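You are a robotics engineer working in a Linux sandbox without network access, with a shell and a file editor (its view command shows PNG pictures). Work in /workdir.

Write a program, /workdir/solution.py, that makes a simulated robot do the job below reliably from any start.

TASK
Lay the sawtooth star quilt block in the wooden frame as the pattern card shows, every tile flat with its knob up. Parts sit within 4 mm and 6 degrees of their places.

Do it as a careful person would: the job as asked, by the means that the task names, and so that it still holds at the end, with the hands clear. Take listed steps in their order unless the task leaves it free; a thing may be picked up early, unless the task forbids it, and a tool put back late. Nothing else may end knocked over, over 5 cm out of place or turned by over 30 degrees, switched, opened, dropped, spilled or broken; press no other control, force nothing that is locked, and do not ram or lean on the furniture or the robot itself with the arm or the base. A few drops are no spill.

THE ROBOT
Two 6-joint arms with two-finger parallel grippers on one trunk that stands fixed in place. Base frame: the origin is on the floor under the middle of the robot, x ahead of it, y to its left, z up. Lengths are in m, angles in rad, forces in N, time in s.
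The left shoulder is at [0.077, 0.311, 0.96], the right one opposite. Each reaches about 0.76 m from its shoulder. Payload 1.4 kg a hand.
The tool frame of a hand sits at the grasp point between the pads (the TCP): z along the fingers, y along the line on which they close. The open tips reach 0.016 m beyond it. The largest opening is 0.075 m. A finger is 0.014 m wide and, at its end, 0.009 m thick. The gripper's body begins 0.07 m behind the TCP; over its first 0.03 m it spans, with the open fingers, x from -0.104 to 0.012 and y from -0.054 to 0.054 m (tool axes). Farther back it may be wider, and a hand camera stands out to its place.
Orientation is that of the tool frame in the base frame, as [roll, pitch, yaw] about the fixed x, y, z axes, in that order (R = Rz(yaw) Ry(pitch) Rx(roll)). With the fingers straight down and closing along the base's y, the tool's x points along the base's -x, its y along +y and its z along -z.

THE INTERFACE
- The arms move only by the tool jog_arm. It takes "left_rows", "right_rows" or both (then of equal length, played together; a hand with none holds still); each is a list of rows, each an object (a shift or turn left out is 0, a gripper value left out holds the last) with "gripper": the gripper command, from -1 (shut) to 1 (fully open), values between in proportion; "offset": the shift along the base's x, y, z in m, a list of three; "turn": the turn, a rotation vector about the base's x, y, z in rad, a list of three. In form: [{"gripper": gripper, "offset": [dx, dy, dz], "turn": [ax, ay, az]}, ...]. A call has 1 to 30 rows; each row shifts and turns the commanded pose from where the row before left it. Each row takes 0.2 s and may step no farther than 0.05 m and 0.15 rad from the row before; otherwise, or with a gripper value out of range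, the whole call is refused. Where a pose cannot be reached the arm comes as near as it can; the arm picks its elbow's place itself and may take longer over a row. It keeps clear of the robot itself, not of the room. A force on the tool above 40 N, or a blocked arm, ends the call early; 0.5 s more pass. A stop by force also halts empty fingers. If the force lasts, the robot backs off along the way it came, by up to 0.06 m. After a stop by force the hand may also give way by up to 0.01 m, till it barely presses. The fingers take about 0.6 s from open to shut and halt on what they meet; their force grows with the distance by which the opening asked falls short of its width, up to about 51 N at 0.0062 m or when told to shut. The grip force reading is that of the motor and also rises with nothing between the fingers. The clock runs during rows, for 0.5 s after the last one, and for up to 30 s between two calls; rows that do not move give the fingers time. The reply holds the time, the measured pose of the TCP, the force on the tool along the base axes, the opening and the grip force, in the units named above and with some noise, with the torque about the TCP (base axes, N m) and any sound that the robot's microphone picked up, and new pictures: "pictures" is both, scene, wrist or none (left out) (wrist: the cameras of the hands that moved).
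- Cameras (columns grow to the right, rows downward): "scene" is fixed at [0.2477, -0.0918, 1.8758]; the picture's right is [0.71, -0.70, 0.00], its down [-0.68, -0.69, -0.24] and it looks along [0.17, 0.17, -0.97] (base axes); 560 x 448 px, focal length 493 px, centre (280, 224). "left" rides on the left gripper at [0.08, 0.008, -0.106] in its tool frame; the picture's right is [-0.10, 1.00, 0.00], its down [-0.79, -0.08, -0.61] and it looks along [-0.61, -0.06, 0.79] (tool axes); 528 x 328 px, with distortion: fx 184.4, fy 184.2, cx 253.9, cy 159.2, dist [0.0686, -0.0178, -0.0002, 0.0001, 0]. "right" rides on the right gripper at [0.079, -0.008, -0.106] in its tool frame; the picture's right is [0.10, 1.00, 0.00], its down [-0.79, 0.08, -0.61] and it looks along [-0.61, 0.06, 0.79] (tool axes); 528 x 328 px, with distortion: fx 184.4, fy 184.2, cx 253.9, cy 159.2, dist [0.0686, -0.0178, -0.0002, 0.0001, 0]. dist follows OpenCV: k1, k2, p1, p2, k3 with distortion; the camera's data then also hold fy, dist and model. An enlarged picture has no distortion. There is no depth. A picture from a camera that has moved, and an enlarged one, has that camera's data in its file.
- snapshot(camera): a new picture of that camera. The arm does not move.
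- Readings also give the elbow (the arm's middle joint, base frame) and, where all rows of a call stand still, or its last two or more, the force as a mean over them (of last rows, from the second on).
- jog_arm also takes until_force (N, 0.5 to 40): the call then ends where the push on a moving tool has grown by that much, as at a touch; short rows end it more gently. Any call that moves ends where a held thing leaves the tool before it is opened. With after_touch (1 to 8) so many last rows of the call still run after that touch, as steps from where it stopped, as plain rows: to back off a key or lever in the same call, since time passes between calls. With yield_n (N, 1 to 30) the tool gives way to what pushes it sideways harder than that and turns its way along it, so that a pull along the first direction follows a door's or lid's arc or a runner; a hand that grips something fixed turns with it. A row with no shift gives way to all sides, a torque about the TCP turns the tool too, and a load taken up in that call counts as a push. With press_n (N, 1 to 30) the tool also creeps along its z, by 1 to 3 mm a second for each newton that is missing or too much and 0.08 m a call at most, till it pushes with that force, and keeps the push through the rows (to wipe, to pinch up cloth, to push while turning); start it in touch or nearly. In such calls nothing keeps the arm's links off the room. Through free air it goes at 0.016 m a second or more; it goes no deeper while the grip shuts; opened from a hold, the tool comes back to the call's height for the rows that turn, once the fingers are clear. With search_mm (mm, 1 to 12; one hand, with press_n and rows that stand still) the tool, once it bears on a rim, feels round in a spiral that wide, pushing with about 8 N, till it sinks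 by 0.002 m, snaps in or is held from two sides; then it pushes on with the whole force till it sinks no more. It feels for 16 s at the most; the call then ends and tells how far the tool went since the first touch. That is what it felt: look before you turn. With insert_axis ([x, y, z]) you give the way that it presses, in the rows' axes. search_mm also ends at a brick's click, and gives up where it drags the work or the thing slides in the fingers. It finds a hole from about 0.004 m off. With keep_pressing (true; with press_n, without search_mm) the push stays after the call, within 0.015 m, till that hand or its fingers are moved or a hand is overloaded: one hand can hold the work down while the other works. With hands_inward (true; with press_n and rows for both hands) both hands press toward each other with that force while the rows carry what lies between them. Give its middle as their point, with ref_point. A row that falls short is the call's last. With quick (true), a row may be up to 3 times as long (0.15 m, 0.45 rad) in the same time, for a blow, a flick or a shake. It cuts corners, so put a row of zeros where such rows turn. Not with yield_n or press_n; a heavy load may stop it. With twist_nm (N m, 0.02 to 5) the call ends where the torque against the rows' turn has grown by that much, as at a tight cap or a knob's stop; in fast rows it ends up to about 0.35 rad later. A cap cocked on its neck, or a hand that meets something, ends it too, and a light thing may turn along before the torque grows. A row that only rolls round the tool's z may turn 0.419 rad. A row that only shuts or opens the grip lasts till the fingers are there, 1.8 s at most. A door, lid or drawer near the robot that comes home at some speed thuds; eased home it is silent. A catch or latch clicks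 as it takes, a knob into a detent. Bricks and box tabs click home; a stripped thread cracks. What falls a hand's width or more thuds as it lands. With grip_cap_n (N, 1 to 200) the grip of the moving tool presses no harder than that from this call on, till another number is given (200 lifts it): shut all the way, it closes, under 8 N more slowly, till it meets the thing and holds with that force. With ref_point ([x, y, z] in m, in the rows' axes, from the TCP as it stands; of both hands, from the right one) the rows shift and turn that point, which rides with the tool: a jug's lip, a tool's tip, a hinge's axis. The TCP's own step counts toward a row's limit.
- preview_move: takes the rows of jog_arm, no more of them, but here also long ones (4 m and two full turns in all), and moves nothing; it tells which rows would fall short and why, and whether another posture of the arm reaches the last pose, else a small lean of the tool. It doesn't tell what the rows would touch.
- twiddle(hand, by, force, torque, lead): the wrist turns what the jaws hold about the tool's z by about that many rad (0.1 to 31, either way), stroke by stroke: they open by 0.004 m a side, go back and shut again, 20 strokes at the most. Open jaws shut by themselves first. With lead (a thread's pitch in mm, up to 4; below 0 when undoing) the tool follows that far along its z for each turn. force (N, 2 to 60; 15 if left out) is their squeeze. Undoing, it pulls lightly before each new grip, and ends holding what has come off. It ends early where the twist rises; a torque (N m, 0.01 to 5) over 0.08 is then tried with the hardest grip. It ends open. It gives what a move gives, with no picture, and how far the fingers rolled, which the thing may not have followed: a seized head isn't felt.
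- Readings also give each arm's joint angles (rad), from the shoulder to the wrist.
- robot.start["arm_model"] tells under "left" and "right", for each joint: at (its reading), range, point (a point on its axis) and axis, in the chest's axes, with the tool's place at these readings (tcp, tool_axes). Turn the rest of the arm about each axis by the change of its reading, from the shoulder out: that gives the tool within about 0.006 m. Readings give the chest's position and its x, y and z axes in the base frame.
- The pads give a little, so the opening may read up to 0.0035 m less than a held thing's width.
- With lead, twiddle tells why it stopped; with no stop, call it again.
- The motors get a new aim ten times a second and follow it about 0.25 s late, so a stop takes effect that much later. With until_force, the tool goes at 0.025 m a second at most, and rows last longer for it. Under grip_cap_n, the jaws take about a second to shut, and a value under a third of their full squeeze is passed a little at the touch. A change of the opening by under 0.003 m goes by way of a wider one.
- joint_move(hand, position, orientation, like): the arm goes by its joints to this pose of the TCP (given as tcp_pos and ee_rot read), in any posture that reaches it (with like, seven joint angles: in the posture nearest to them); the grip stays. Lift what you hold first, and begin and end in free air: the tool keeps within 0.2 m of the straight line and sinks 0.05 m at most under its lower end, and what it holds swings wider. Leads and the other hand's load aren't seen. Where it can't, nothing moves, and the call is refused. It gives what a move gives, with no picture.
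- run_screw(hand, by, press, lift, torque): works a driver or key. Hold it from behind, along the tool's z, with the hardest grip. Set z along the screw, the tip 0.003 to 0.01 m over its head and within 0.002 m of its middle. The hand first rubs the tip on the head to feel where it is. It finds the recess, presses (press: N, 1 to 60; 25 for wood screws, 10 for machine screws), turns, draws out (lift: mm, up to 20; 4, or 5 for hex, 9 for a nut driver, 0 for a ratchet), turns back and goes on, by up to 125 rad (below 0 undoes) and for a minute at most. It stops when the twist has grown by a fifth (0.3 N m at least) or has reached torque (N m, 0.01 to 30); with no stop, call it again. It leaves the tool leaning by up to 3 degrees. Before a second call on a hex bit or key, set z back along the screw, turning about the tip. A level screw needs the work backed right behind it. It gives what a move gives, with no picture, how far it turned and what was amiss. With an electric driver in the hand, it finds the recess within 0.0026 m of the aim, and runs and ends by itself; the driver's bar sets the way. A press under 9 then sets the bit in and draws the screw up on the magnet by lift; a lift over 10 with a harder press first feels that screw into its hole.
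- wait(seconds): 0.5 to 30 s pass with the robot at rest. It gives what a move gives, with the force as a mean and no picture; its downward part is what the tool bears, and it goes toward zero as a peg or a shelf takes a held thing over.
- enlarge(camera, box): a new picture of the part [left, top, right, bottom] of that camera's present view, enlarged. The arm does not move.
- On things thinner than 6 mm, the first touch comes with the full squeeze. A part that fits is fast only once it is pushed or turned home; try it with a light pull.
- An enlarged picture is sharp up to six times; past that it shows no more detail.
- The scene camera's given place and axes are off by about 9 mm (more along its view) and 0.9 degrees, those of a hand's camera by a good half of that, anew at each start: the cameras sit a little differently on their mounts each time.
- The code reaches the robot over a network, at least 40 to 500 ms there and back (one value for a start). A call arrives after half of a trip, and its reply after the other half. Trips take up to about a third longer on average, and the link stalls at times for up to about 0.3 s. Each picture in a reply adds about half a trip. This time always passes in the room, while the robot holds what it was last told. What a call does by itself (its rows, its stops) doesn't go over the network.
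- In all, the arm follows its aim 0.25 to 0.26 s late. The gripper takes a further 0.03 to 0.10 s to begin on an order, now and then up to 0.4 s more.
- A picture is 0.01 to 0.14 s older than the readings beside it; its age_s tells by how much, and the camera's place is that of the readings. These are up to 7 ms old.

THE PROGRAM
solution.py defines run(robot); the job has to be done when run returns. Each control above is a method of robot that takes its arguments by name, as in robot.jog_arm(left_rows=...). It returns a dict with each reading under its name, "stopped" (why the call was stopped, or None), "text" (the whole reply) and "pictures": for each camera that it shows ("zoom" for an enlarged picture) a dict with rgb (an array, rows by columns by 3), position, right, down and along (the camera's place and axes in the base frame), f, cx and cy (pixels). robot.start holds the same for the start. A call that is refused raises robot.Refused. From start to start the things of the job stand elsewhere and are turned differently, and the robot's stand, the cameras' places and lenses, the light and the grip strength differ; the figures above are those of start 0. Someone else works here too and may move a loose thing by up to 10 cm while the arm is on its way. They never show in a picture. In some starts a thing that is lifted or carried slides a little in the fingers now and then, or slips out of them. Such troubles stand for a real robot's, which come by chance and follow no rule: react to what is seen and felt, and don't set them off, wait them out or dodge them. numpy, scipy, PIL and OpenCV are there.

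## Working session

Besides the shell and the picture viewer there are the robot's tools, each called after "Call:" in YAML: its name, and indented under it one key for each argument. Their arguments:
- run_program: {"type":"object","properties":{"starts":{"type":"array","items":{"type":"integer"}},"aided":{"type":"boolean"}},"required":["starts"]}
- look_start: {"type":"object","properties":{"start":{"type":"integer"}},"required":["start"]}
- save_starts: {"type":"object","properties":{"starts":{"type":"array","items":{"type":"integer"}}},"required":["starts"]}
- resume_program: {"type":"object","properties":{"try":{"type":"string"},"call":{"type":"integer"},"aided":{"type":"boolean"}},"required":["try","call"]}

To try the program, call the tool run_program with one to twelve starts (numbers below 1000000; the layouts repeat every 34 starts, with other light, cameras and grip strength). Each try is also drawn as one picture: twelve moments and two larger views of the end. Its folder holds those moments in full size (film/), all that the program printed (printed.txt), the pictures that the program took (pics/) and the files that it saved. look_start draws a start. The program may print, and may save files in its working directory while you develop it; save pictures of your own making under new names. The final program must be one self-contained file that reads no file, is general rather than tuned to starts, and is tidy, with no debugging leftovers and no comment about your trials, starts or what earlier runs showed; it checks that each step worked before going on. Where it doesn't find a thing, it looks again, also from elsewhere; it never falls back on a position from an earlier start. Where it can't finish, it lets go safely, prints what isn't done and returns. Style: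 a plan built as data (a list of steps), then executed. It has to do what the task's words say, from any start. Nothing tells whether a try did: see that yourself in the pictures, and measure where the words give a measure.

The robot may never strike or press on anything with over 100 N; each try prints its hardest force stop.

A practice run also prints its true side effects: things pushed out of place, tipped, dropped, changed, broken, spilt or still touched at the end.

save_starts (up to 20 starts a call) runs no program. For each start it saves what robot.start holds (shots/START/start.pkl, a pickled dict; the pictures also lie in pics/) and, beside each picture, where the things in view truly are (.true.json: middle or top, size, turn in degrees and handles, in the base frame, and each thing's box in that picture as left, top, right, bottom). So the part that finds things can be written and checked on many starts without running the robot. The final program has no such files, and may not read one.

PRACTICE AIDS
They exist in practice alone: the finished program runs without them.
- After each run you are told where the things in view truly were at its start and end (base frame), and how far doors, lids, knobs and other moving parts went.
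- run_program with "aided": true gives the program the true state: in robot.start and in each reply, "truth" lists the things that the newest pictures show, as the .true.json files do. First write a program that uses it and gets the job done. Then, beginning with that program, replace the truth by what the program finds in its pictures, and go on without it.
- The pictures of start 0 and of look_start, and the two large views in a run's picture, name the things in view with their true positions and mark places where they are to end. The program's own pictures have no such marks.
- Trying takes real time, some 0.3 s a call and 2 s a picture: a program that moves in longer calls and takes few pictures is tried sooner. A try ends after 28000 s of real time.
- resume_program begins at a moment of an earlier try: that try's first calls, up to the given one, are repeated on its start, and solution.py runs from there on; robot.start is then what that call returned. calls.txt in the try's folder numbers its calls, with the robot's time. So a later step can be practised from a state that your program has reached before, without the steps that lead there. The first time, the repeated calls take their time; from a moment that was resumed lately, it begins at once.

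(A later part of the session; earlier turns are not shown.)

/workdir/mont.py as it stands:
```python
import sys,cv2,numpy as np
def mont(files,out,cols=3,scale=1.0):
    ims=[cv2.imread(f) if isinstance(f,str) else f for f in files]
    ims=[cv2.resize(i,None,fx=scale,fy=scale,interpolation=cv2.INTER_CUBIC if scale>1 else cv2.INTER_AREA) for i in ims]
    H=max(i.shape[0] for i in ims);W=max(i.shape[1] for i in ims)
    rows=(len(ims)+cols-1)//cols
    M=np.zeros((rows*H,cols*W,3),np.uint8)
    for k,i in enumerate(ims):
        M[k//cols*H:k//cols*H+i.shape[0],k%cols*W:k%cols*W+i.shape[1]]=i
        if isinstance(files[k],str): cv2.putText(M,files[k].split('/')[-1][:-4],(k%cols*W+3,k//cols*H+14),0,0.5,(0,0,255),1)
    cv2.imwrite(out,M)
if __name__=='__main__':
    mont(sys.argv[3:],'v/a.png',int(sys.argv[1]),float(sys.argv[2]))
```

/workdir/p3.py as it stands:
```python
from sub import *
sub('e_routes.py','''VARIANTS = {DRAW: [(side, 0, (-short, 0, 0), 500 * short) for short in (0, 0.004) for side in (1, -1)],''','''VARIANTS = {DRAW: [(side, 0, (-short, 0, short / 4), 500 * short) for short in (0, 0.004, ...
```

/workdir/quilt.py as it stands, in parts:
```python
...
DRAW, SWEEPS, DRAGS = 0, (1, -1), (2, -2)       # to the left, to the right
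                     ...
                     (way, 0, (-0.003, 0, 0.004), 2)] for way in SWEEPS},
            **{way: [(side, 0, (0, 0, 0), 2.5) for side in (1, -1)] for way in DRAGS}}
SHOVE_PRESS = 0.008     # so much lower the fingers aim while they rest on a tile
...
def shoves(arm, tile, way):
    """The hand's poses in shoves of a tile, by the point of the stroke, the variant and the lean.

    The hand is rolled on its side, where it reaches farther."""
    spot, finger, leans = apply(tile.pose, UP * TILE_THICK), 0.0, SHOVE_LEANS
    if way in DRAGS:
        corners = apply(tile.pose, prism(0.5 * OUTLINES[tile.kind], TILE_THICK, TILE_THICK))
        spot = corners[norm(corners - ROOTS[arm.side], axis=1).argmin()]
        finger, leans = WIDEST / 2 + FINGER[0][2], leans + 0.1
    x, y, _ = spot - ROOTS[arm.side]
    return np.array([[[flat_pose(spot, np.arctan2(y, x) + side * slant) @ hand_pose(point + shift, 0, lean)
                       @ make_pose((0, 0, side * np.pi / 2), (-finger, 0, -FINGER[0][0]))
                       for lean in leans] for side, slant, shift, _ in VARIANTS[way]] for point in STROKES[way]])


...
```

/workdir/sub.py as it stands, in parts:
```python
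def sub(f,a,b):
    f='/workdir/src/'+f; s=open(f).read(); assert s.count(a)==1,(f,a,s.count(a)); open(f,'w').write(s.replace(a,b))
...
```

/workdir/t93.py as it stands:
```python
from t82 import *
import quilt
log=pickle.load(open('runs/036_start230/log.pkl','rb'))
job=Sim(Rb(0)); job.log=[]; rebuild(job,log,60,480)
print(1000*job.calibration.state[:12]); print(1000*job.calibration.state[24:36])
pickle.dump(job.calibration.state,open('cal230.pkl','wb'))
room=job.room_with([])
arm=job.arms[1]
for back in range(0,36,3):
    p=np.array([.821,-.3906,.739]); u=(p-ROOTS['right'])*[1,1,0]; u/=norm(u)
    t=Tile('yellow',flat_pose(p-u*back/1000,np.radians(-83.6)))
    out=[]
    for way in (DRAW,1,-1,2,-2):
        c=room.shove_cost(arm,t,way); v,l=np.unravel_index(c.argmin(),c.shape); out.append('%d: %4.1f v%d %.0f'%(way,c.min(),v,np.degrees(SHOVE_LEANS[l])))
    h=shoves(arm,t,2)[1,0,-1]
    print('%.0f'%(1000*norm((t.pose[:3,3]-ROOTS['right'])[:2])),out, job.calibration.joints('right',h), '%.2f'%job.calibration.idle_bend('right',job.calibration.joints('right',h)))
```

```bash
cd /workdir && cat > e3.py <<'E'
from sub import *
sub('e_routes.py','''            **{way: [(side, 0, (0, 0, 0), 2.5) for side in (1, -1)] for way in DRAGS}}''',
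'''            **{way: [(side, slant, (-short, 0, 0), cost) for side in (1, -1)
                     for slant, short, cost in ((0, 0, 2.5), (-0.23, 0, 3.3), (-0.25, 0.004, 4.2))] for way in DRAGS}}''')
sub('e_routes.py','leans + 0.1\n','leans + 0.17\n')
E
python3 e3.py && python3 build.py && sed -i 's/range(0,36,3)/range(-15,36,3)/; s/SHOVE_LEANS\[l\])))/SHOVE_LEANS[l]+0.17*(abs(way)==2))))/' t93.py && OMP_NUM_THREADS=1 python3 t93.py | cut -c1-110; awk 'length>120' final.py; cp quilt.py solution.py
```

```text
[  -0.98    0.03   -2.51 -109.66   55.3   -83.17   -0.      6.27  -10.63    7.77   -0.     -0.  ]
[  0.2    0.57   0.13  -6.28  -6.76 -11.39  -0.     0.29   0.9    4.31  -0.     0.  ]
781 ['0:  inf v0 25', '1:  inf v0 25', '-1:  inf v0 25', '2:  inf v0 35', '-2:  inf v0 35'] [-0.18  1.82  0.14
778 ['0:  inf v0 25', '1:  inf v0 25', '-1:  inf v0 25', '2: 10.4 v5 76', '-2: 10.4 v5 76'] [-0.18  1.81  0.16
775 ['0:  inf v0 25', '1:  inf v0 25', '-1:  inf v0 25', '2:  9.6 v5 76', '-2:  9.6 v5 76'] [-0.18  1.8   0.19
772 ['0:  inf v0 25', '1:  inf v0 25', '-1:  inf v0 25', '2:  8.9 v4 76', '-2:  8.9 v4 76'] [-0.18  1.79  0.21
769 ['0:  inf v0 25', '1:  inf v0 25', '-1:  inf v0 25', '2:  8.3 v4 76', '-2:  8.3 v4 76'] [-0.19  1.78  0.23
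766 ['0:  inf v0 25', '1:  inf v0 25', '-1:  inf v0 25', '2:  7.9 v4 76', '-2:  7.9 v4 76'] [-0.19  1.7   0.42
763 ['0:  inf v0 25', '1:  inf v0 25', '-1:  inf v0 25', '2:  7.6 v4 74', '-2:  7.6 v4 74'] [-0.19  1.65  0.52
760 ['0:  inf v0 25', '1:  inf v0 25', '-1:  inf v0 25', '2:  7.2 v3 76', '-2:  7.2 v3 76'] [-0.19  1.61  0.59
757 ['0:  inf v0 25', '1:  inf v0 25', '-1:  inf v0 25', '2:  6.9 v3 74', '-2:  6.9 v3 74'] [-0.19  1.59  0.65
754 ['0:  inf v0 25', '1:  inf v0 25', '-1:  inf v0 25', '2:  6.6 v3 74', '-2:  6.6 v3 74'] [-0.19  1.56  0.7 
751 ['0:  8.4 v2 66', '1:  8.8 v3 66', '-1:  8.8 v3 66', '2:  6.3 v3 74', '-2:  6.3 v3 74'] [-0.19  1.54  0.75
748 ['0:  7.5 v2 66', '1:  7.9 v3 66', '-1:  7.9 v3 66', '2:  6.1 v3 72', '-2:  6.1 v3 72'] [-0.19  1.52  0.79
745 ['0:  5.9 v0 66', '1:  6.8 v2 64', '-1:  6.8 v2 64', '2:  5.9 v3 72', '-2:  5.9 v3 72'] [-0.19  1.5   0.83
742 ['0:  5.3 v0 66', '1:  5.9 v2 64', '-1:  5.9 v2 64', '2:  5.7 v3 72', '-2:  5.7 v3 72'] [-0.19  1.48  0.87
739 ['0:  4.8 v0 64', '1:  5.4 v2 62', '-1:  5.4 v2 62', '2:  5.6 v3 70', '-2:  5.6 v3 70'] [-0.19  1.47  0.91
736 ['0:  4.4 v0 62', '1:  4.9 v2 62', '-1:  4.9 v2 62', '2:  5.4 v3 70', '-2:  5.4 v3 70'] [-0.19  1.45  0.94
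733 ['0:  4.1 v1 62', '1:  4.5 v2 60', '-1:  4.5 v2 60', '2:  5.3 v3 70', '-2:  5.3 v3 70'] [-0.19  1.44  0.97
```

Call:
run_program:
  starts: [230]

```text
start 230: the program ran to its end; ended at 1847 s after 1409 calls; force stops 0; side effects: none; picture: runs/037_start230/film.png
truly, at the start (base frame, m): quilt block frame middle [0.52, -0.09, 0.755], turned -90.0 degrees; square tile middle [0.371, -0.138, 0.758], turned 82.0 degrees; square tile middle [0.774, -0.264, 0.752], turned 87.0 degrees; square tile middle [0.557, 0.247, 0.76], turned 134.0 degrees; square tile middle [0.547, -0.285, 0.76], turned 5.0 degrees; large triangle tile middle [0.54, 0.095, 0.76], turned 164.0 degrees; large triangle tile middle [0.381, -0.418, 0.761], turned -63.0 degrees; large triangle tile middle [0.735, 0.051, 0.752], turned 130.0 degrees; large triangle tile middle [0.651, -0.365, 0.76], turned 94.0 degrees; small triangle tile middle [0.353, 0.172, 0.751], turned -151.0 degrees; small triangle tile middle [0.751, -0.12, 0.752], turned 110.0 degrees; small triangle tile middle [0.668, -0.155, 0.76], turned 162.0 degrees; small triangle tile middle [0.739, -0.425, 0.752], turned 6.0 degrees; small triangle tile middle [0.536, -0.449, 0.757], turned -22.0 degrees; small triangle tile middle [0.369, 0.013, 0.758], turned -173.0 degrees; small triangle tile middle [0.474, -0.285, 0.76], turned 72.0 degrees
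truly, at the end (base frame, m): quilt block frame middle [0.519, -0.093, 0.755], turned -91.0 degrees; square tile middle [0.452, -0.024, 0.766], turned -1.0 degrees; square tile middle [0.586, -0.163, 0.766], turned 89.0 degrees; square tile middle [0.449, -0.16, 0.766], turned 89.0 degrees; square tile middle [0.589, -0.027, 0.766], turned -1.0 degrees; large triangle tile middle [0.451, -0.091, 0.766], turned -91.0 degrees; large triangle tile middle [0.587, -0.094, 0.766], turned 89.0 degrees; large triangle tile middle [0.518, -0.16, 0.766], turned 0.0 degrees; large triangle tile middle [0.519, -0.026, 0.766], turned 179.0 degrees; small triangle tile middle [0.452, -0.068, 0.766], turned -91.0 degrees; small triangle tile middle [0.586, -0.118, 0.766], turned 88.0 degrees; small triangle tile middle [0.544, -0.027, 0.766], turned 179.0 degrees; small triangle tile middle [0.494, -0.161, 0.766], turned -1.0 degrees; small triangle tile middle [0.45, -0.115, 0.766], turned -92.0 degrees; small triangle tile middle [0.496, -0.026, 0.766], turned 179.0 degrees; small triangle tile middle [0.587, -0.071, 0.766], turned 88.0 degrees
Trying again: the left arm was stopped: stopped in row 5 (left hand): the arm was blocked; the commanded pose is now the measured one.
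Trying again: the left arm was stopped: stopped in row 5 (left hand): the arm was blocked; the commanded pose is now the measured one.
Trying again: the left arm was stopped: stopped in row 5 (left hand): the arm was blocked; the commanded pose is now the measured one.
Trying again: the left arm was stopped: stopped in row 5 (left hand): the arm was blocked; the commanded pose is now the measured one.
Trying again: the red tile is not between the fingers.
The block is laid.
```

```bash
cd /workdir; f=runs/037_start230/dbg.txt; grep -n "TROUBLE\|STOP\|shove\|SHOVED\|missing\|grasp left.* 7[0-9]\.\|stroke" $f | awk -F: '$1>60' | grep -A60 -m1 "shove blue" | cut -c1-150
```

```text
126: 228.3 v59 shove blue [736.98  55.05 736.94] {} -2 left 6.596
128: 241.6 v60 grasp left 6.804 73.282 [-0.21  1.47  0.82 -0.33 -0.15 -1.47]
129: 243.5 v60 stroke off [ 4.24  0.15 14.98] 0.812
130: 245.1 v60 stroke off [ 2.26 -0.37 12.08] 0.765
131: 246.6 v60 stroke off [ 4.85  1.84 15.68] 0.942
133: 248.2 v61 SHOVED r -2 721.253 723.012 [-0.9  -0.76 -6.41  1.09 -2.21  0.81]
134: 248.2 v61 shove blue [741.78  59.33 736.85] {} -2 left 7.216
136: 257.6 v62 grasp left 7.299 71.367 [-0.3   1.44  0.87 -0.3  -0.28  1.72]
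137: 259.4 v62 stroke off [ 0.16 -0.33  4.4 ] 0.879
138: 260.7 v62 stroke off [ 3.63 -0.36 12.9 ] 0.812
139: 262.3 v62 stroke off [ 3.23 18.22 15.24] 1.035
141: 263.9 v63 SHOVED r -2 723.669 722.461 [-2.63  0.36 13.12 -3.38 -5.85  0.33]
142: 263.9 v63 shove blue [738.95  53.05 737.11] {} -2 right 7.397
145: 281.4 v64 stroke off [ 1.16 -2.46  4.25] 0.654
146: 282.8 v64 stroke off [ 3.34 -0.7  15.46] 0.576
147: 284.6 v64 stroke off [ 3.35 13.28 19.13] 0.713
149: 286.2 v65 SHOVED r -2 764.349 765.403 [ 2.55  0.23 18.89  0.59  1.16  1.87]
150: 286.2 v65 shove blue [740.64  50.09 740.54] {} -2 right 7.514
153: 297.4 v66 stroke off [ 1.05 -0.16  2.55] 0.627
154: 298.7 v66 stroke off [ 2.35 -0.93 15.1 ] 0.564
155: 300.5 v66 stroke off [ 7.09 16.78 19.21] 0.772
157: 302.3 v67 SHOVED r -2 765.499 765.351 [ -7.74  -7.25 -10.16   0.59  -1.47   1.35]
158: 302.3 v67 shove blue [740.93  49.43 740.59] {} -2 left 7.635
160: 318.8 v68 grasp left 7.815 71.289 [-0.31  1.44  0.86 -0.3  -0.28  1.72]
161: 320.9 v68 stroke off [ 0.28 -0.48  2.  ] 0.864
162: 322.3 v68 stroke off [ 3.32 -0.62 13.15] 0.814
163: 323.9 v68 stroke off [ 3.11 21.59 16.14] 1.034
165: 325.4 v69 SHOVED r -2 724.842 723.000 [-3.31  3.42  7.38 -3.84 -5.17  0.89]
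166: 325.4 v69 shove blue [738.52  50.31 737.43] {} -2 left 7.570
168: 328.5 v70 grasp left 7.545 73.350 [-0.31  1.43  0.92 -0.38 -0.28  1.71]
169: 330.2 v70 stroke off [-0.2   0.82  3.25] 0.926
170: 331.6 v70 stroke off [ 3.48 -0.17 13.8 ] 0.864
171: 333.2 v70 stroke off [ 5.41 25.95 17.28] 1.049
173: 334.8 v71 SHOVED r -2 723.279 724.458 [ 1.55 -1.45  0.5   0.98 -0.76  0.2 ]
174: 334.8 v71 shove blue [740.18  50.61 737.15] {} -2 left 7.925
176: 344.4 v72 grasp left 7.954 71.222 [-0.29  1.43  0.87 -0.29  0.13 -1.56]
177: 346.2 v72 stroke off [ 3.   -1.49  7.76] 0.852
178: 347.8 v72 stroke off [ 2.58  0.19 12.53] 0.827
179: 349.4 v72 stroke off [ 3.28  2.5  13.48] 0.877
181: 350.9 v73 SHOVED r -2 724.490 728.277 [-4.3  -3.39  8.08  3.87 -0.44  0.52]
182: 350.9 v73 shove blue [743.98  49.87 736.93] {} -2 right 8.683
185: 366.6 v74 stroke off [ 1.   -1.    4.49] 0.719
186: 368.1 v74 stroke off [ 5.85 -1.26 22.99] 0.640
187: 370.1 v74 stroke off [ 4.72 12.76 18.  ] 0.899
189: 371.7 v75 SHOVED r -2 765.507 769.858 [-2.48 -4.54  6.71  3.05  3.63  1.16]
190: 371.7 v75 shove blue [747.48  46.48 739.79] {} -2 right 8.634
193: 376.6 v76 stroke off [ 1.11 -2.96  3.13] 0.639
194: 377.9 v76 stroke off [ 2.52 -2.12 13.48] 0.577
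195: 379.7 v76 stroke off [ 3.96 11.51 18.41] 0.859
197: 381.3 v77 SHOVED r -2 769.603 772.195 [ 0.83 -3.85  4.7   1.57  2.64  1.35]
198: 381.3 v77 shove blue [749.34  47.99 739.83] {} -2 right 9.066
201: 392.4 v78 stroke off [ 0.13 -1.53  7.62] 0.674
202: 394.0 v78 stroke off [ 3.74 -0.85 16.43] 0.558
203: 395.8 v78 stroke off [ 5.89  7.67 19.55] 0.602
205: 397.4 v79 SHOVED r -2 771.790 769.422 [ 10.91  83.69 105.71  -0.73  -3.81   5.37]
206: 397.4 v79 shove blue [747.32  45.83 744.16] {} -2 left 8.816
209: 417.3 v81 grasp left 9.738 73.327 [-0.31  1.49  0.8  -0.32 -0.28  1.71]
210: 419.0 v81 stroke off [ 3.99  0.57 12.45] 0.780
211: 420.6 v81 stroke off [ 2.79 -0.08 13.2 ] 0.742
212: 422.1 v81 stroke off [ 1.98 23.88 16.87] 0.989
214: 423.7 v82 SHOVED r -2 732.562 731.562 [ 2.96 -1.86  2.31 -0.31  2.09  0.44]
```

```bash
cd /workdir && f=runs/037_start230/dbg.txt; grep -n "TROUBLE\|shove\|SHOVED\|missing\|grasp " $f | awk -F: '$1>214 && $1<480' | cut -c1-130 | grep -v "shove " | head -64;  OMP_NUM_THREADS=1 python3 L.py 037_start230 4 0.9 60 61 62 63 64 65 70 71
```

```text
217: 433.4 v83 grasp left 10.080 73.186 [-0.28  1.48  0.8  -0.31  0.14 -1.55]
222: 439.9 v84 SHOVED r -2 731.877 732.483 [-2.04 -0.61 -0.41  0.88  0.68  0.62]
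225: 449.6 v85 grasp left 11.128 73.399 [-0.31  1.48  0.8  -0.32 -0.28  1.71]
230: 456.1 v86 SHOVED r -2 732.158 731.781 [ 1.61 -3.72  0.26 -0.14  0.74  0.98]
233: 472.2 v87 grasp right 10.615 75.204 [ 0.45  1.57  0.62 -0.37 -0.21  1.64]
238: 478.6 v88 SHOVED r -2 772.977 776.749 [ 0.62 -5.85 12.63  2.84  2.74  1.61]
241: 488.1 v89 grasp right 11.080 75.204 [ 0.47  1.6   0.55 -0.33  0.23 -1.61]
246: 494.7 v90 SHOVED r -2 776.226 773.740 [  -20.13    49.14 -2297.15    -0.88    -3.76     5.17]
250: 513.2 v92 grasp left 11.782 75.143 [-0.28  1.5   0.79 -0.36  0.14 -1.55]
252: 515.5 v92 TROUBLE the left arm was stopped: stopped in row 5 (left hand): the arm was blocked; the commanded pose is now the 
255: 519.1 v93 grasp left 11.694 73.131 [-0.28  1.5   0.77 -0.29  0.14 -1.55]
257: 521.3 v93 TROUBLE the left arm was stopped: stopped in row 5 (left hand): the arm was blocked; the commanded pose is now the 
260: 524.9 v94 grasp left 11.741 73.091 [-0.28  1.5   0.76 -0.29  0.14 -1.55]
262: 527.1 v94 TROUBLE the left arm was stopped: stopped in row 5 (left hand): the arm was blocked; the commanded pose is now the 
265: 530.7 v95 grasp left 11.764 73.164 [-0.28  1.5   0.76 -0.29  0.14 -1.55]
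267: 533.0 v95 TROUBLE the left arm was stopped: stopped in row 5 (left hand): the arm was blocked; the commanded pose is now the 
270: 536.6 v96 grasp left 11.649 73.205 [-0.28  1.5   0.76 -0.29  0.14 -1.55]
275: 543.0 v97 SHOVED r -2 734.574 736.135 [-2.99 -1.71 -4.81  0.65 -2.88  0.46]
278: 552.7 v98 grasp left 12.740 73.283 [-0.3   1.51  0.75 -0.29 -0.28  1.71]
283: 559.1 v99 SHOVED r -2 735.815 734.860 [ 1.69 -0.73  5.35  0.41  4.07  0.61]
287: 567.9 v100 grasp left 13.321 75.125 [-0.28  1.5   0.8  -0.36  0.14 -1.55]
292: 574.9 v101 SHOVED r -2 734.408 735.716 [-3.81 -1.22 -2.58  1.21 -0.51  0.39]
296: 591.2 v103 grasp right 12.886 75.132 [ 0.46  1.62  0.51 -0.31 -0.21  1.64]
301: 598.0 v104 SHOVED r -2 777.870 762.505 [ -1.41   1.74  12.58  -4.33 -25.93   1.09]
304: 607.2 v105 grasp right 9.274 74.988 [ 0.51  1.54  0.69 -0.41 -0.06 -1.54]
309: 613.9 v106 SHOVED r -2 762.141 764.358 [ -7.77  -9.99 -12.22   2.27   0.39   1.31]
312: 623.9 v107 grasp right 10.023 75.108 [ 0.36  1.56  0.64 -0.39  0.08  1.57]
317: 630.9 v108 SHOVED r -2 764.426 767.292 [ 7.47 -5.64  2.11  2.81  0.76  1.48]
320: 640.4 v109 grasp right 11.311 75.019 [ 0.51  1.57  0.61 -0.37 -0.06 -1.54]
325: 647.0 v110 SHOVED r -2 766.244 768.325 [ -8.87 -10.71 -12.89   2.19   0.25   1.05]
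328: 656.6 v111 grasp right 11.780 71.222 [ 0.43  1.54  0.61 -0.25 -0.2   1.65]
333: 662.8 v112 SHOVED r -2 768.811 759.108 [ -0.22  -1.22  14.44   0.6  -24.55   1.06]
336: 665.5 v113 grasp right 8.750 69.263 [ 0.4   1.47  0.73 -0.27 -0.2   1.66]
341: 671.9 v114 SHOVED r -2 759.002 748.099 [  0.99  -0.79  50.25  -1.01 -25.6    1.07]
344: 675.1 v115 grasp right 6.483 71.094 [ 0.3   1.45  0.81 -0.37  0.08  1.56]
349: 681.3 v116 SHOVED r -2 748.261 741.701 [ -3.09   1.12  43.37   2.93 -25.75   1.47]
352: 684.4 v117 grasp right 5.441 63.532 [ 0.27  1.58  0.53 -0.08  0.07  1.55]
357: 690.8 v118 SHOVED r 0 741.481 731.853 [  0.4    0.59   1.43 -10.33   0.22   1.27]
360: 693.5 v119 grasp right 4.169 61.485 [ 0.28  1.5   0.67 -0.11  0.07  1.55]
365: 699.6 v120 SHOVED r 0 731.971 718.923 [ -0.33   0.57   1.03 -12.15  -4.77   1.19]
368: 702.3 v121 grasp right 3.221 55.588 [0.27 1.44 0.7  0.03 0.07 1.54]
373: 708.5 v122 SHOVED r 0 718.858 705.491 [  2.61   3.3  -53.12 -13.04  -3.26   1.46]
376: 711.2 v123 grasp right 3.024 50.674 [0.28 1.39 0.73 0.14 0.07 1.54]
381: 717.3 v124 SHOVED r 0 705.571 703.312 [  2.43   0.19 -53.39  -1.63  -2.13   1.29]
384: 726.2 v125 grasp right 3.241 50.675 [ 0.47  1.39  0.78  0.08 -0.08 -1.48]
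389: 732.4 v126 SHOVED r -1 702.710 701.297 [ -6.69  -5.21  71.77  11.09 -37.6    0.64]
392: 741.8 v127 grasp right 2.540 53.730 [ 0.22  1.34  0.88 -0.02  0.07  1.54]
397: 747.8 v128 SHOVED r 0 701.692 690.142 [  4.31  -0.29 -71.07 -11.13  -3.09   1.88]
400: 756.5 v129 grasp right 2.194 50.683 [ 0.37  1.29  0.93  0.03 -0.05 -1.51]
405: 762.6 v130 SHOVED r 0 690.011 690.689 [ -7.2   -2.71 -19.43   0.67   0.14   1.32]
408: 765.4 v131 grasp right 2.473 47.873 [ 0.41  1.34  0.85  0.12 -0.08 -1.48]
413: 771.7 v132 SHOVED r -1 689.747 687.023 [ -4.14  -6.73 128.65   7.51 -38.83   0.42]
416: 780.6 v133 grasp right 2.109 47.756 [0.15 1.3  0.87 0.13 0.06 1.53]
421: 786.8 v134 SHOVED r 0 687.016 678.453 [   0.91    0.19 -105.48   -8.06   -3.14    1.56]
424: 795.5 v135 grasp right 1.728 47.835 [ 0.31  1.25  0.97  0.08 -0.05 -1.51]
429: 801.5 v136 SHOVED r 0 678.069 678.256 [ -1.85  -3.16 -13.97   0.17   0.09   1.08]
432: 807.0 v137 grasp right 4.647 18.000 [ 0.03  0.89  1.36  0.58  0.1  -0.31]
449: 825.7 v142 grasp right 1.645 35.000 [ 0.4   0.71  1.72  0.09  0.08 -0.08]
```

View /workdir/v/a.png

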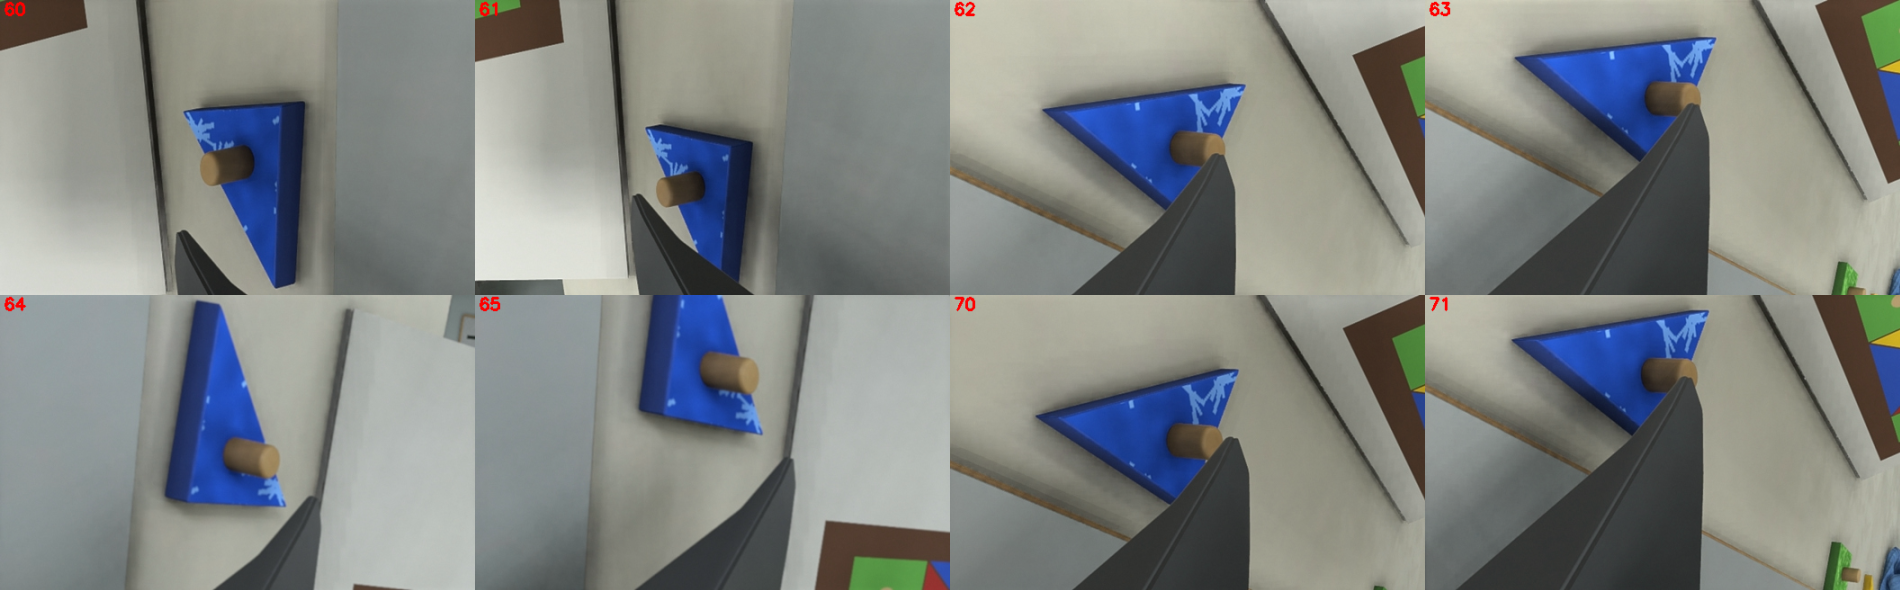

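```bash
cd /workdir && ls && grep -n "DRAG" -n src/*.py | head -30
```

```text
L.py
P19.pkl
R.py
__pycache__
ana1.py
ana2.py
ana3.py
bodymap.npz
build.py
cal.pkl
cal230.pkl
chk.py
debug.py
dev.py
e1.py
e10.txt
e2.py
e3.py
e4.py
e5.py
e6.py
e8a.py
e9.txt
ends.py
exp.txt
exp_hand.txt
fallback_026.py
fallback_034.py
ff_009_start0.pkl
ff_009_start3.pkl
ff_009_start5.pkl
ff_009_start7.pkl
ff_009_start9.pkl
ffits.pkl
final.py
fingers.pkl
geo1.py
geo2.py
ins.py
judge.pkl
kin.npy
kin0.py
mont.py
o1.txt
o2.txt
p1.py
p2.py
p3.py
pics
plan_sim.py
plot.py
quilt.py
rim.npy
runs
seg.py
sh.py
shots
solution.py
src
src_ctx10a
src_ctx11a
src_ctx12a
src_ctx12b
src_ctx13a
src_ctx3
src_ctx4
src_ctx5
src_ctx7
src_ctx8
src_ctx9
start0
sub.py
t1.py
t10.py
t11.py
t12.py
t13.py
t14.py
t15.py
t16.py
t17.py
t18.py
t2.py
t20.py
t21.py
t22.py
t23.py
t24.py
t25.py
t26.py
t27.py
t28.py
t29.py
t3.py
t30.py
t31.py
t32.py
t33.py
t34.py
t35.py
t36.py
t37.py
t38.py
t39.py
t3b.py
t4.py
t40.py
t41.py
t42.py
t43.py
t44.py
t45.py
t46.py
t47.py
t48.py
t49.py
t5.py
t50.py
t51.py
t52.py
t53.py
t54.py
t55.py
t56.py
t57.py
t58.py
t59.py
t6.py
t60.py
t61.py
t62.py
t63.py
t64.py
t65.py
t66.py
t67.py
t68.py
t69.py
t7.py
t70.py
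t71.py
t72.py
t73.py
t74.py
t75.py
t76.py
t77.py
t78.py
t79.py
t8.py
t80.pkl
t80.py
t81.py
t82.py
t9.py
t90.py
t91.py
t92.py
t93.py
t94.py
t95.py
t96.py
t97.py
tfits.pkl
tips.pkl
truth.py
v
src/e_routes.py:15:DRAW, SWEEPS, DRAGS = 0, (1, -1), (2, -2)       # to the left, to the right
src/e_routes.py:19:           **{way: np.array([(0, 0, 0.012), (0, 0, 0), (-0.012, 0.016 * way, 0)]) for way in DRAGS}}
src/e_routes.py:25:                     for slant, short, cost in ((0, 0, 2.5), (-0.23, 0, 3.3), (-0.25, 0.004, 4.2))] for way in DRAGS}}
src/e_routes.py:68:    if way in DRAGS:
src/e_routes.py:152:        return [ways[int(left < 0)] for ways in (SWEEPS, DRAGS)]
src/f_job.py:449:                                   lambda: self.room(tile).shove_cost(arm, tile, way), WIDEST * (way in DRAGS))
```

```bash
cd /workdir && diff -r src_ctx13a src
```

```text
diff -r src_ctx13a/c_vision.py src/c_vision.py
2a3,5
> TIPPED_DOUBT = 0.18     # so much better a fit has to be for a tile to count as tipped over
> 
> 
271c274
<         fit.support -= 0.18 * tipped(fit.pose)
---
>         fit.support -= TIPPED_DOUBT * tipped(fit.pose)
diff -r src_ctx13a/d_arm.py src/d_arm.py
409,410c409,410
<         fit = view and self.sight_held(view)
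<         if fit and fit.support > 0.3:
---
>         if view:
>             fit = self.sight_held(view)
412c412
<             if norm(slip[:3]) > 0.06 or norm(slip[3:]) > 0.0011:
---
>             if fit.support < 0.25 or norm(slip[:3]) > 0.06 or norm(slip[3:]) > 0.0011:
diff -r src_ctx13a/e_routes.py src/e_routes.py
24c24,25
<             **{way: [(side, 0, (0, 0, 0), 2.5) for side in (1, -1)] for way in DRAGS}}
---
>             **{way: [(side, slant, (-short, 0, 0), cost) for side in (1, -1)
>                      for slant, short, cost in ((0, 0, 2.5), (-0.23, 0, 3.3), (-0.25, 0.004, 4.2))] for way in DRAGS}}
70c71
<         finger, leans = WIDEST / 2 + FINGER[0][2], leans + 0.1
---
>         finger, leans = WIDEST / 2 + FINGER[0][2], leans + 0.17
diff -r src_ctx13a/f_job.py src/f_job.py
257c257,258
<         if fit.support < 0.64:
---
>         credit = fit.support - TIPPED_DOUBT * tipped(fit.pose)
>         if credit < 0.64 or tipped(fit.pose):
259c260
<             fit = other if other.support > fit.support + 0.05 else fit
---
>             fit = other if other.support > credit + 0.05 else fit
338,339c339,341
<             if norm(error[3:]) > 0.025:
<                 raise Trouble(f"the {tile.colour} tile has moved")
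---
>             if norm(error[3:]) > 0.025 or norm(error[:3]) > 0.35:
>                 self.spoiled.append((arm, arm.hand))
>                 raise Trouble(f"the {tile.colour} tile is not between the fingers")
```

```bash
cd /workdir && cat src/e_routes.py
```

```text
# ---------------------------------------------------------------- choosing grasps and routes

HEADINGS = np.arange(24) * np.pi / 12
LEANS = np.radians([-38, -30, -20, -10, 0, 6, 12, 18, 24, 30, 35, 40, 44, 47])
HOVER = 0.03            # of a hand over its place at a tile
OPENING = 0.03          # of the fingers about a knob
PAD = make_pose(shift=(0, 0, 0.009))    # where the fingers hold a knob, in the tool frame
RELAY_COST = 2.5        # of setting a tile down on its way, to take it anew
FAR = 0.62              # from the nearer arm's root
EASY, HARDEST = 2.8, 5.5    # a tile that costs more to grasp is first drawn in, or moved aside

# Shoves: the way of the fingertips, outward, to the left and up. The shut fingers draw a tile by the top of its
# knob or sweep it by the knob's side; where that is out of reach, one open finger drags it by its nearest corner.
# A draw is short, so that a tile which catches on something is not tipped over.
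DRAW, SWEEPS, DRAGS = 0, (1, -1), (2, -2)       # to the left, to the right
STROKES = {DRAW: np.array([(0.011, 0, 0.02), (0.011, 0, 0.012), (-0.005, 0, 0.012)]),
           **{way: np.array([(0.007, -0.023, 0.005), (0.007, -0.009, 0.005), (-0.007, 0.026, 0.005)]) * (1, way, 1)
              for way in SWEEPS},
           **{way: np.array([(0, 0, 0.012), (0, 0, 0), (-0.012, 0.016 * way, 0)]) for way in DRAGS}}
# Their variants: to which side the hand is rolled, how it slants, a shift of the stroke, and a cost.
VARIANTS = {DRAW: [(side, 0, (-short, 0, short / 4), 500 * short) for short in (0, 0.004) for side in (1, -1)],
            **{way: [(way, 0.3, (0, 0, 0), -0.8), (way, 0.15, (0, 0, 0), -0.4), (way, 0, (0, 0, 0), 0),
                     (way, 0, (-0.003, 0, 0.004), 2)] for way in SWEEPS},
            **{way: [(side, slant, (-short, 0, 0), cost) for side in (1, -1)
                     for slant, short, cost in ((0, 0, 2.5), (-0.23, 0, 3.3), (-0.25, 0.004, 4.2))] for way in DRAGS}}
SHOVE_PRESS = 0.008     # so much lower the fingers aim while they rest on a tile
SHOVE_LEANS = np.radians([25, 35, 40, 45, 48, 51, 54, 56, 58, 60, 62, 64, 66])


def grasp_pose(heading, lean):
    """The hand's pose in a tile's axes: the pads on the knob, the tips just over the tile."""
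    tips = (FINGER[0][0] - PAD[2, 3]) * np.cos(lean) + FINGER_NEAR * abs(np.sin(lean))
    return hand_pose((0, 0, TILE_THICK + 0.0025 + tips), heading, lean) @ inv(PAD)


def pinches(kind):
    """The hand's poses in a tile's axes with the pads on its two faces, the tips just short of the knob."""
    corners, _, outs = tile_sides(kind)
    poses = [hand_pose(UP * TILE_THICK / 2, heading, np.pi / 2)
             @ make_pose((0, 0, roll), -UP * (FINGER[0][0] + KNOB_RADIUS + 0.003))
             for heading in HEADINGS for roll in (np.pi / 2, -np.pi / 2)]
    return np.array([pose for pose in poses if ((apply(pose, PAD[:3, 3]) - corners) * outs).sum(1).max() < 0])


def aslant(kind, grip):
    """The pose in which a pinched tile stands on its far edge, so that it falls flat when let go."""
    pose = make_pose(np.cross(UP, grip[2, :3]) * 0.7)
    return raised(pose, 0.003 - apply(pose, tile_body(kind))[:, 2].min())


def run_up(hand):
    """The pose from which a hand slides in to this one: higher, and the farther back the more it leans."""
    return make_pose(shift=UP * HOVER - hand[:3, 2] * [0.02, 0.02, 0]) @ hand


def squeezed(grip):
    """A tile's pose in the tool frame once the pads have centred its knob and set it straight between them."""
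    middle = make_pose(shift=UP * (TILE_THICK + KNOB_TOP) / 2)
    knob = grip @ middle
    return nudged(knob, np.r_[np.cross(knob[:3, 2], (0, -knob[1, 2], 0)), 0, -knob[1, 3], 0]) @ inv(middle)


def shoves(arm, tile, way):
    """The hand's poses in shoves of a tile, by the point of the stroke, the variant and the lean.

    The hand is rolled on its side, where it reaches farther."""
    spot, finger, leans = apply(tile.pose, UP * TILE_THICK), 0.0, SHOVE_LEANS
    if way in DRAGS:
        corners = apply(tile.pose, prism(0.5 * OUTLINES[tile.kind], TILE_THICK, TILE_THICK))
        spot = corners[norm(corners - ROOTS[arm.side], axis=1).argmin()]
        finger, leans = WIDEST / 2 + FINGER[0][2], leans + 0.17
    x, y, _ = spot - ROOTS[arm.side]
    return np.array([[[flat_pose(spot, np.arctan2(y, x) + side * slant) @ hand_pose(point + shift, 0, lean)
                       @ make_pose((0, 0, side * np.pi / 2), (-finger, 0, -FINGER[0][0]))
                       for lean in leans] for side, slant, shift, _ in VARIANTS[way]] for point in STROKES[way]])


GRASPS = np.array([[grasp_pose(heading, lean) for lean in LEANS] for heading in HEADINGS])
FRONT = PALM[4:] * [1, 0.88, 1]      # the palm is narrower while the fingers are not wide open
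BULK = np.vstack([CAMERA, *np.linspace(FRONT, np.roll(FRONT, 1, 0), 3, endpoint=False)])
TIPS = np.array([(x, sign * (OPENING / 2 + thick / 2), z) for z, far, thick in FINGER[:2]
                 for x in (far, FINGER_NEAR) for sign in (1, -1)])


@dataclass
class Room:
    """What a hand has to keep clear of."""
    frame: np.ndarray
    card: np.ndarray
    tiles: list         # their poses
    spoiled: list       # the arms and poses with which something has failed

    def clearance(self, points):
        """How far the points stay off the board, the frame, the tiles and the card."""
        x, y, z = np.moveaxis(apply(inv(self.frame), points), -1, 0)
        clear = np.minimum(z, np.maximum(np.maximum(abs(x), abs(y)) - FRAME_OUTER, z - FRAME_TOP))
        for pose in self.tiles:
            off = points - pose[:3, 3]
            clear = np.minimum(clear, np.maximum(norm(off[..., :2], axis=-1) - 0.025, off[..., 2] - KNOB_TOP))
        if self.card is not None:
            x, y, z = np.moveaxis(apply(inv(self.card), points), -1, 0)
            clear = np.minimum(clear, np.max([abs(y) - 1.4 * CARD_BLOCK, x - 0.8 * CARD_BLOCK, z], 0))
        return clear

    def cost(self, arm, hands, fineness=4):
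        """How awkward each of these poses is for an arm; infinite if it cannot take it."""
        joints = arm.calibration.joints(arm.side, hands)
        easy = np.clip(joints, LOWER + [0.3, 0.2, 0, 0.3, 0.3, 0.3], UPPER - 0.3)
        cost = 6 * ((joints - easy) ** 2).sum(-1) + joints[..., 4:] ** 2 @ [0.6, 0.06] + 3 * (1 + hands[..., 2, 2])
        idle = arm.calibration.idle_bend(arm.side, joints)
        bend = np.sqrt(np.maximum((joints[..., ELBOW] - STRAIGHT) ** 2 - idle ** 2, 0))
        cost += fineness * np.maximum(WELL_BENT - STRAIGHT - bend, 0) ** 2
        cost[((joints < LOWER) | (joints > UPPER)).any(-1) | (bend < LEAST_BEND)] = np.inf
        reached = np.isfinite(cost)
        hands = hands[reached]
        axes, places = np.swapaxes(hands[:, :3, :3], 1, 2), hands[:, None, :3, 3]
        clear = np.minimum(self.clearance(BULK @ axes + places).min(-1), off_stand(hands))
        crowding = np.where(clear > 0.002, 2 * np.maximum(1 - clear / 0.03, 0) ** 2, np.inf)
        for pose in self.tiles:
            off = TIPS @ axes + places - apply(pose, UP * KNOB_TOP)
            crowding += 2 * ((norm(off[..., :2], axis=-1) < KNOB_RADIUS + 0.006) & (off[..., 2] < 0.003)).any(-1)
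        for other, pose in self.spoiled:
            if other is arm:
                crowding += 1.5 * np.exp(-norm((hands - pose) * [2, 2, 2, 25], axis=(1, 2)) ** 2)
        cost[reached] += crowding + 150 * behind_stand(hands)
        return cost

    def slot_cost(self, arm, hands):
        """The same at a slot, where the hand has to be set finely, and has a poor view if it leans far."""
        return self.cost(arm, hands, 12) + 14 * np.maximum(hands[..., 2, 2] + np.cos(0.61), 0) / np.sin(0.61)

    def grasp_cost(self, arms, pose):
        return min(self.cost(arm, pose @ GRASPS).min() for arm in arms)

    def shove_cost(self, arm, tile, way):
        """The same for the shoves of a tile, with a cost for each other tile that they would push."""
        hands = shoves(arm, tile, way)
        start, end = hands[[0, -1]][..., :3, 3]
        pushed = sum(norm(end + 0.3 * (end - start) - other[:3, 3], axis=-1) < 0.04 for other in self.tiles)
        return self.cost(arm, hands).max(0) + 1.5 * pushed + np.array([[extra] for *_, extra in VARIANTS[way]])

    def best_shover(self, arms, tile, way):
        """The least cost of such a shove, and the arm that has it."""
        return min(((self.shove_cost(arm, tile, way).min(), arm) for arm in arms), key=lambda option: option[0])

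    def ways_aside(self, arms, pose):
        """The sweep and the drag toward the nearest place where a tile can be grasped; inward is the harder way."""
        def remoteness(shift):
            return self.grasp_cost(arms, make_pose(shift=(*shift, 0)) @ pose) + np.abs(shift) @ [300, 8]

        _, left = min(product((0, -0.03, -0.06, -0.12), np.arange(-0.275, 0.3, 0.05)), key=remoteness)
        return [ways[int(left < 0)] for ways in (SWEEPS, DRAGS)]


class Routes:
    """The least costs of getting a tile into a slot.

    It goes in from the first of the spots, the frame's plate; the others serve on the way there,
    and for a tile that is not due yet."""

    def __init__(self, arms, room, slot, spots, due, plate_free):
        self.room, self.due = room, due
        self.goals = room.frame @ np.array(slot.turns())
        self.rests = np.array([[flat_pose(place, yaw) for yaw in HEADINGS] for place, _ in spots])
        self.inserting = {arm: room.slot_cost(arm, self.goals[:, None, None] @ GRASPS).min(0) for arm in arms}
        turned = (np.arange(len(HEADINGS))[:, None] + np.arange(len(HEADINGS))) % len(HEADINGS)
        # Costs by spot, the tile's yaw, the grasp's heading and its lean.
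        at_spots = {arm: room.cost(arm, self.rests[:, :1, None] @ GRASPS)[:, turned] for arm in arms}
        relays = RELAY_COST + np.array([[extra] for _, extra in spots])

        def lying(onward):
            """By spot and yaw, the cost from there on."""
            return np.minimum(relays + np.min([(at_spots[arm] + onward[arm]).min((2, 3)) for arm in arms], 0), 100)

        def carrying():
            """By arm and grasp, the cost of setting the tile down and from there on."""
            return {arm: (at_spots[arm] + self.lying[..., None, None]).min((0, 1)) for arm in arms}

        self.lying, straight_in = np.full(self.rests.shape[:2], 100.0), lying(self.inserting)[0]
        for _ in range(3):
            self.lying = lying(carrying())
            self.lying[0] = np.minimum(self.lying[0], straight_in)
        if not due:
            self.lying[0] = 1000
            self.lying[0] = lying(carrying())[0] if plate_free else 1000
        self.carrying = carrying()

    def onward(self, arm, from_plate):
        """The cost of the rest of the way, by the grasp with which an arm takes the tile."""
        return np.minimum(self.carrying[arm], self.inserting[arm] if from_plate and self.due else np.inf)

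    def destination(self, arm, exact):
        """Where the arm best puts the tile that it holds, and whether that is the slot."""
        inserting = self.room.slot_cost(arm, self.goals @ inv(arm.grip)) + (0 if exact and self.due else np.inf)
        resting = self.room.cost(arm, self.rests @ inv(arm.grip)) + self.lying
        costs = np.r_[inserting, resting.ravel()]
        if not np.isfinite(costs.min()):
            raise Trouble("there is nowhere to put the tile")
        best = costs.argmin()
        return [*self.goals, *self.rests.reshape(-1, 4, 4)][best], best < len(self.goals)
```

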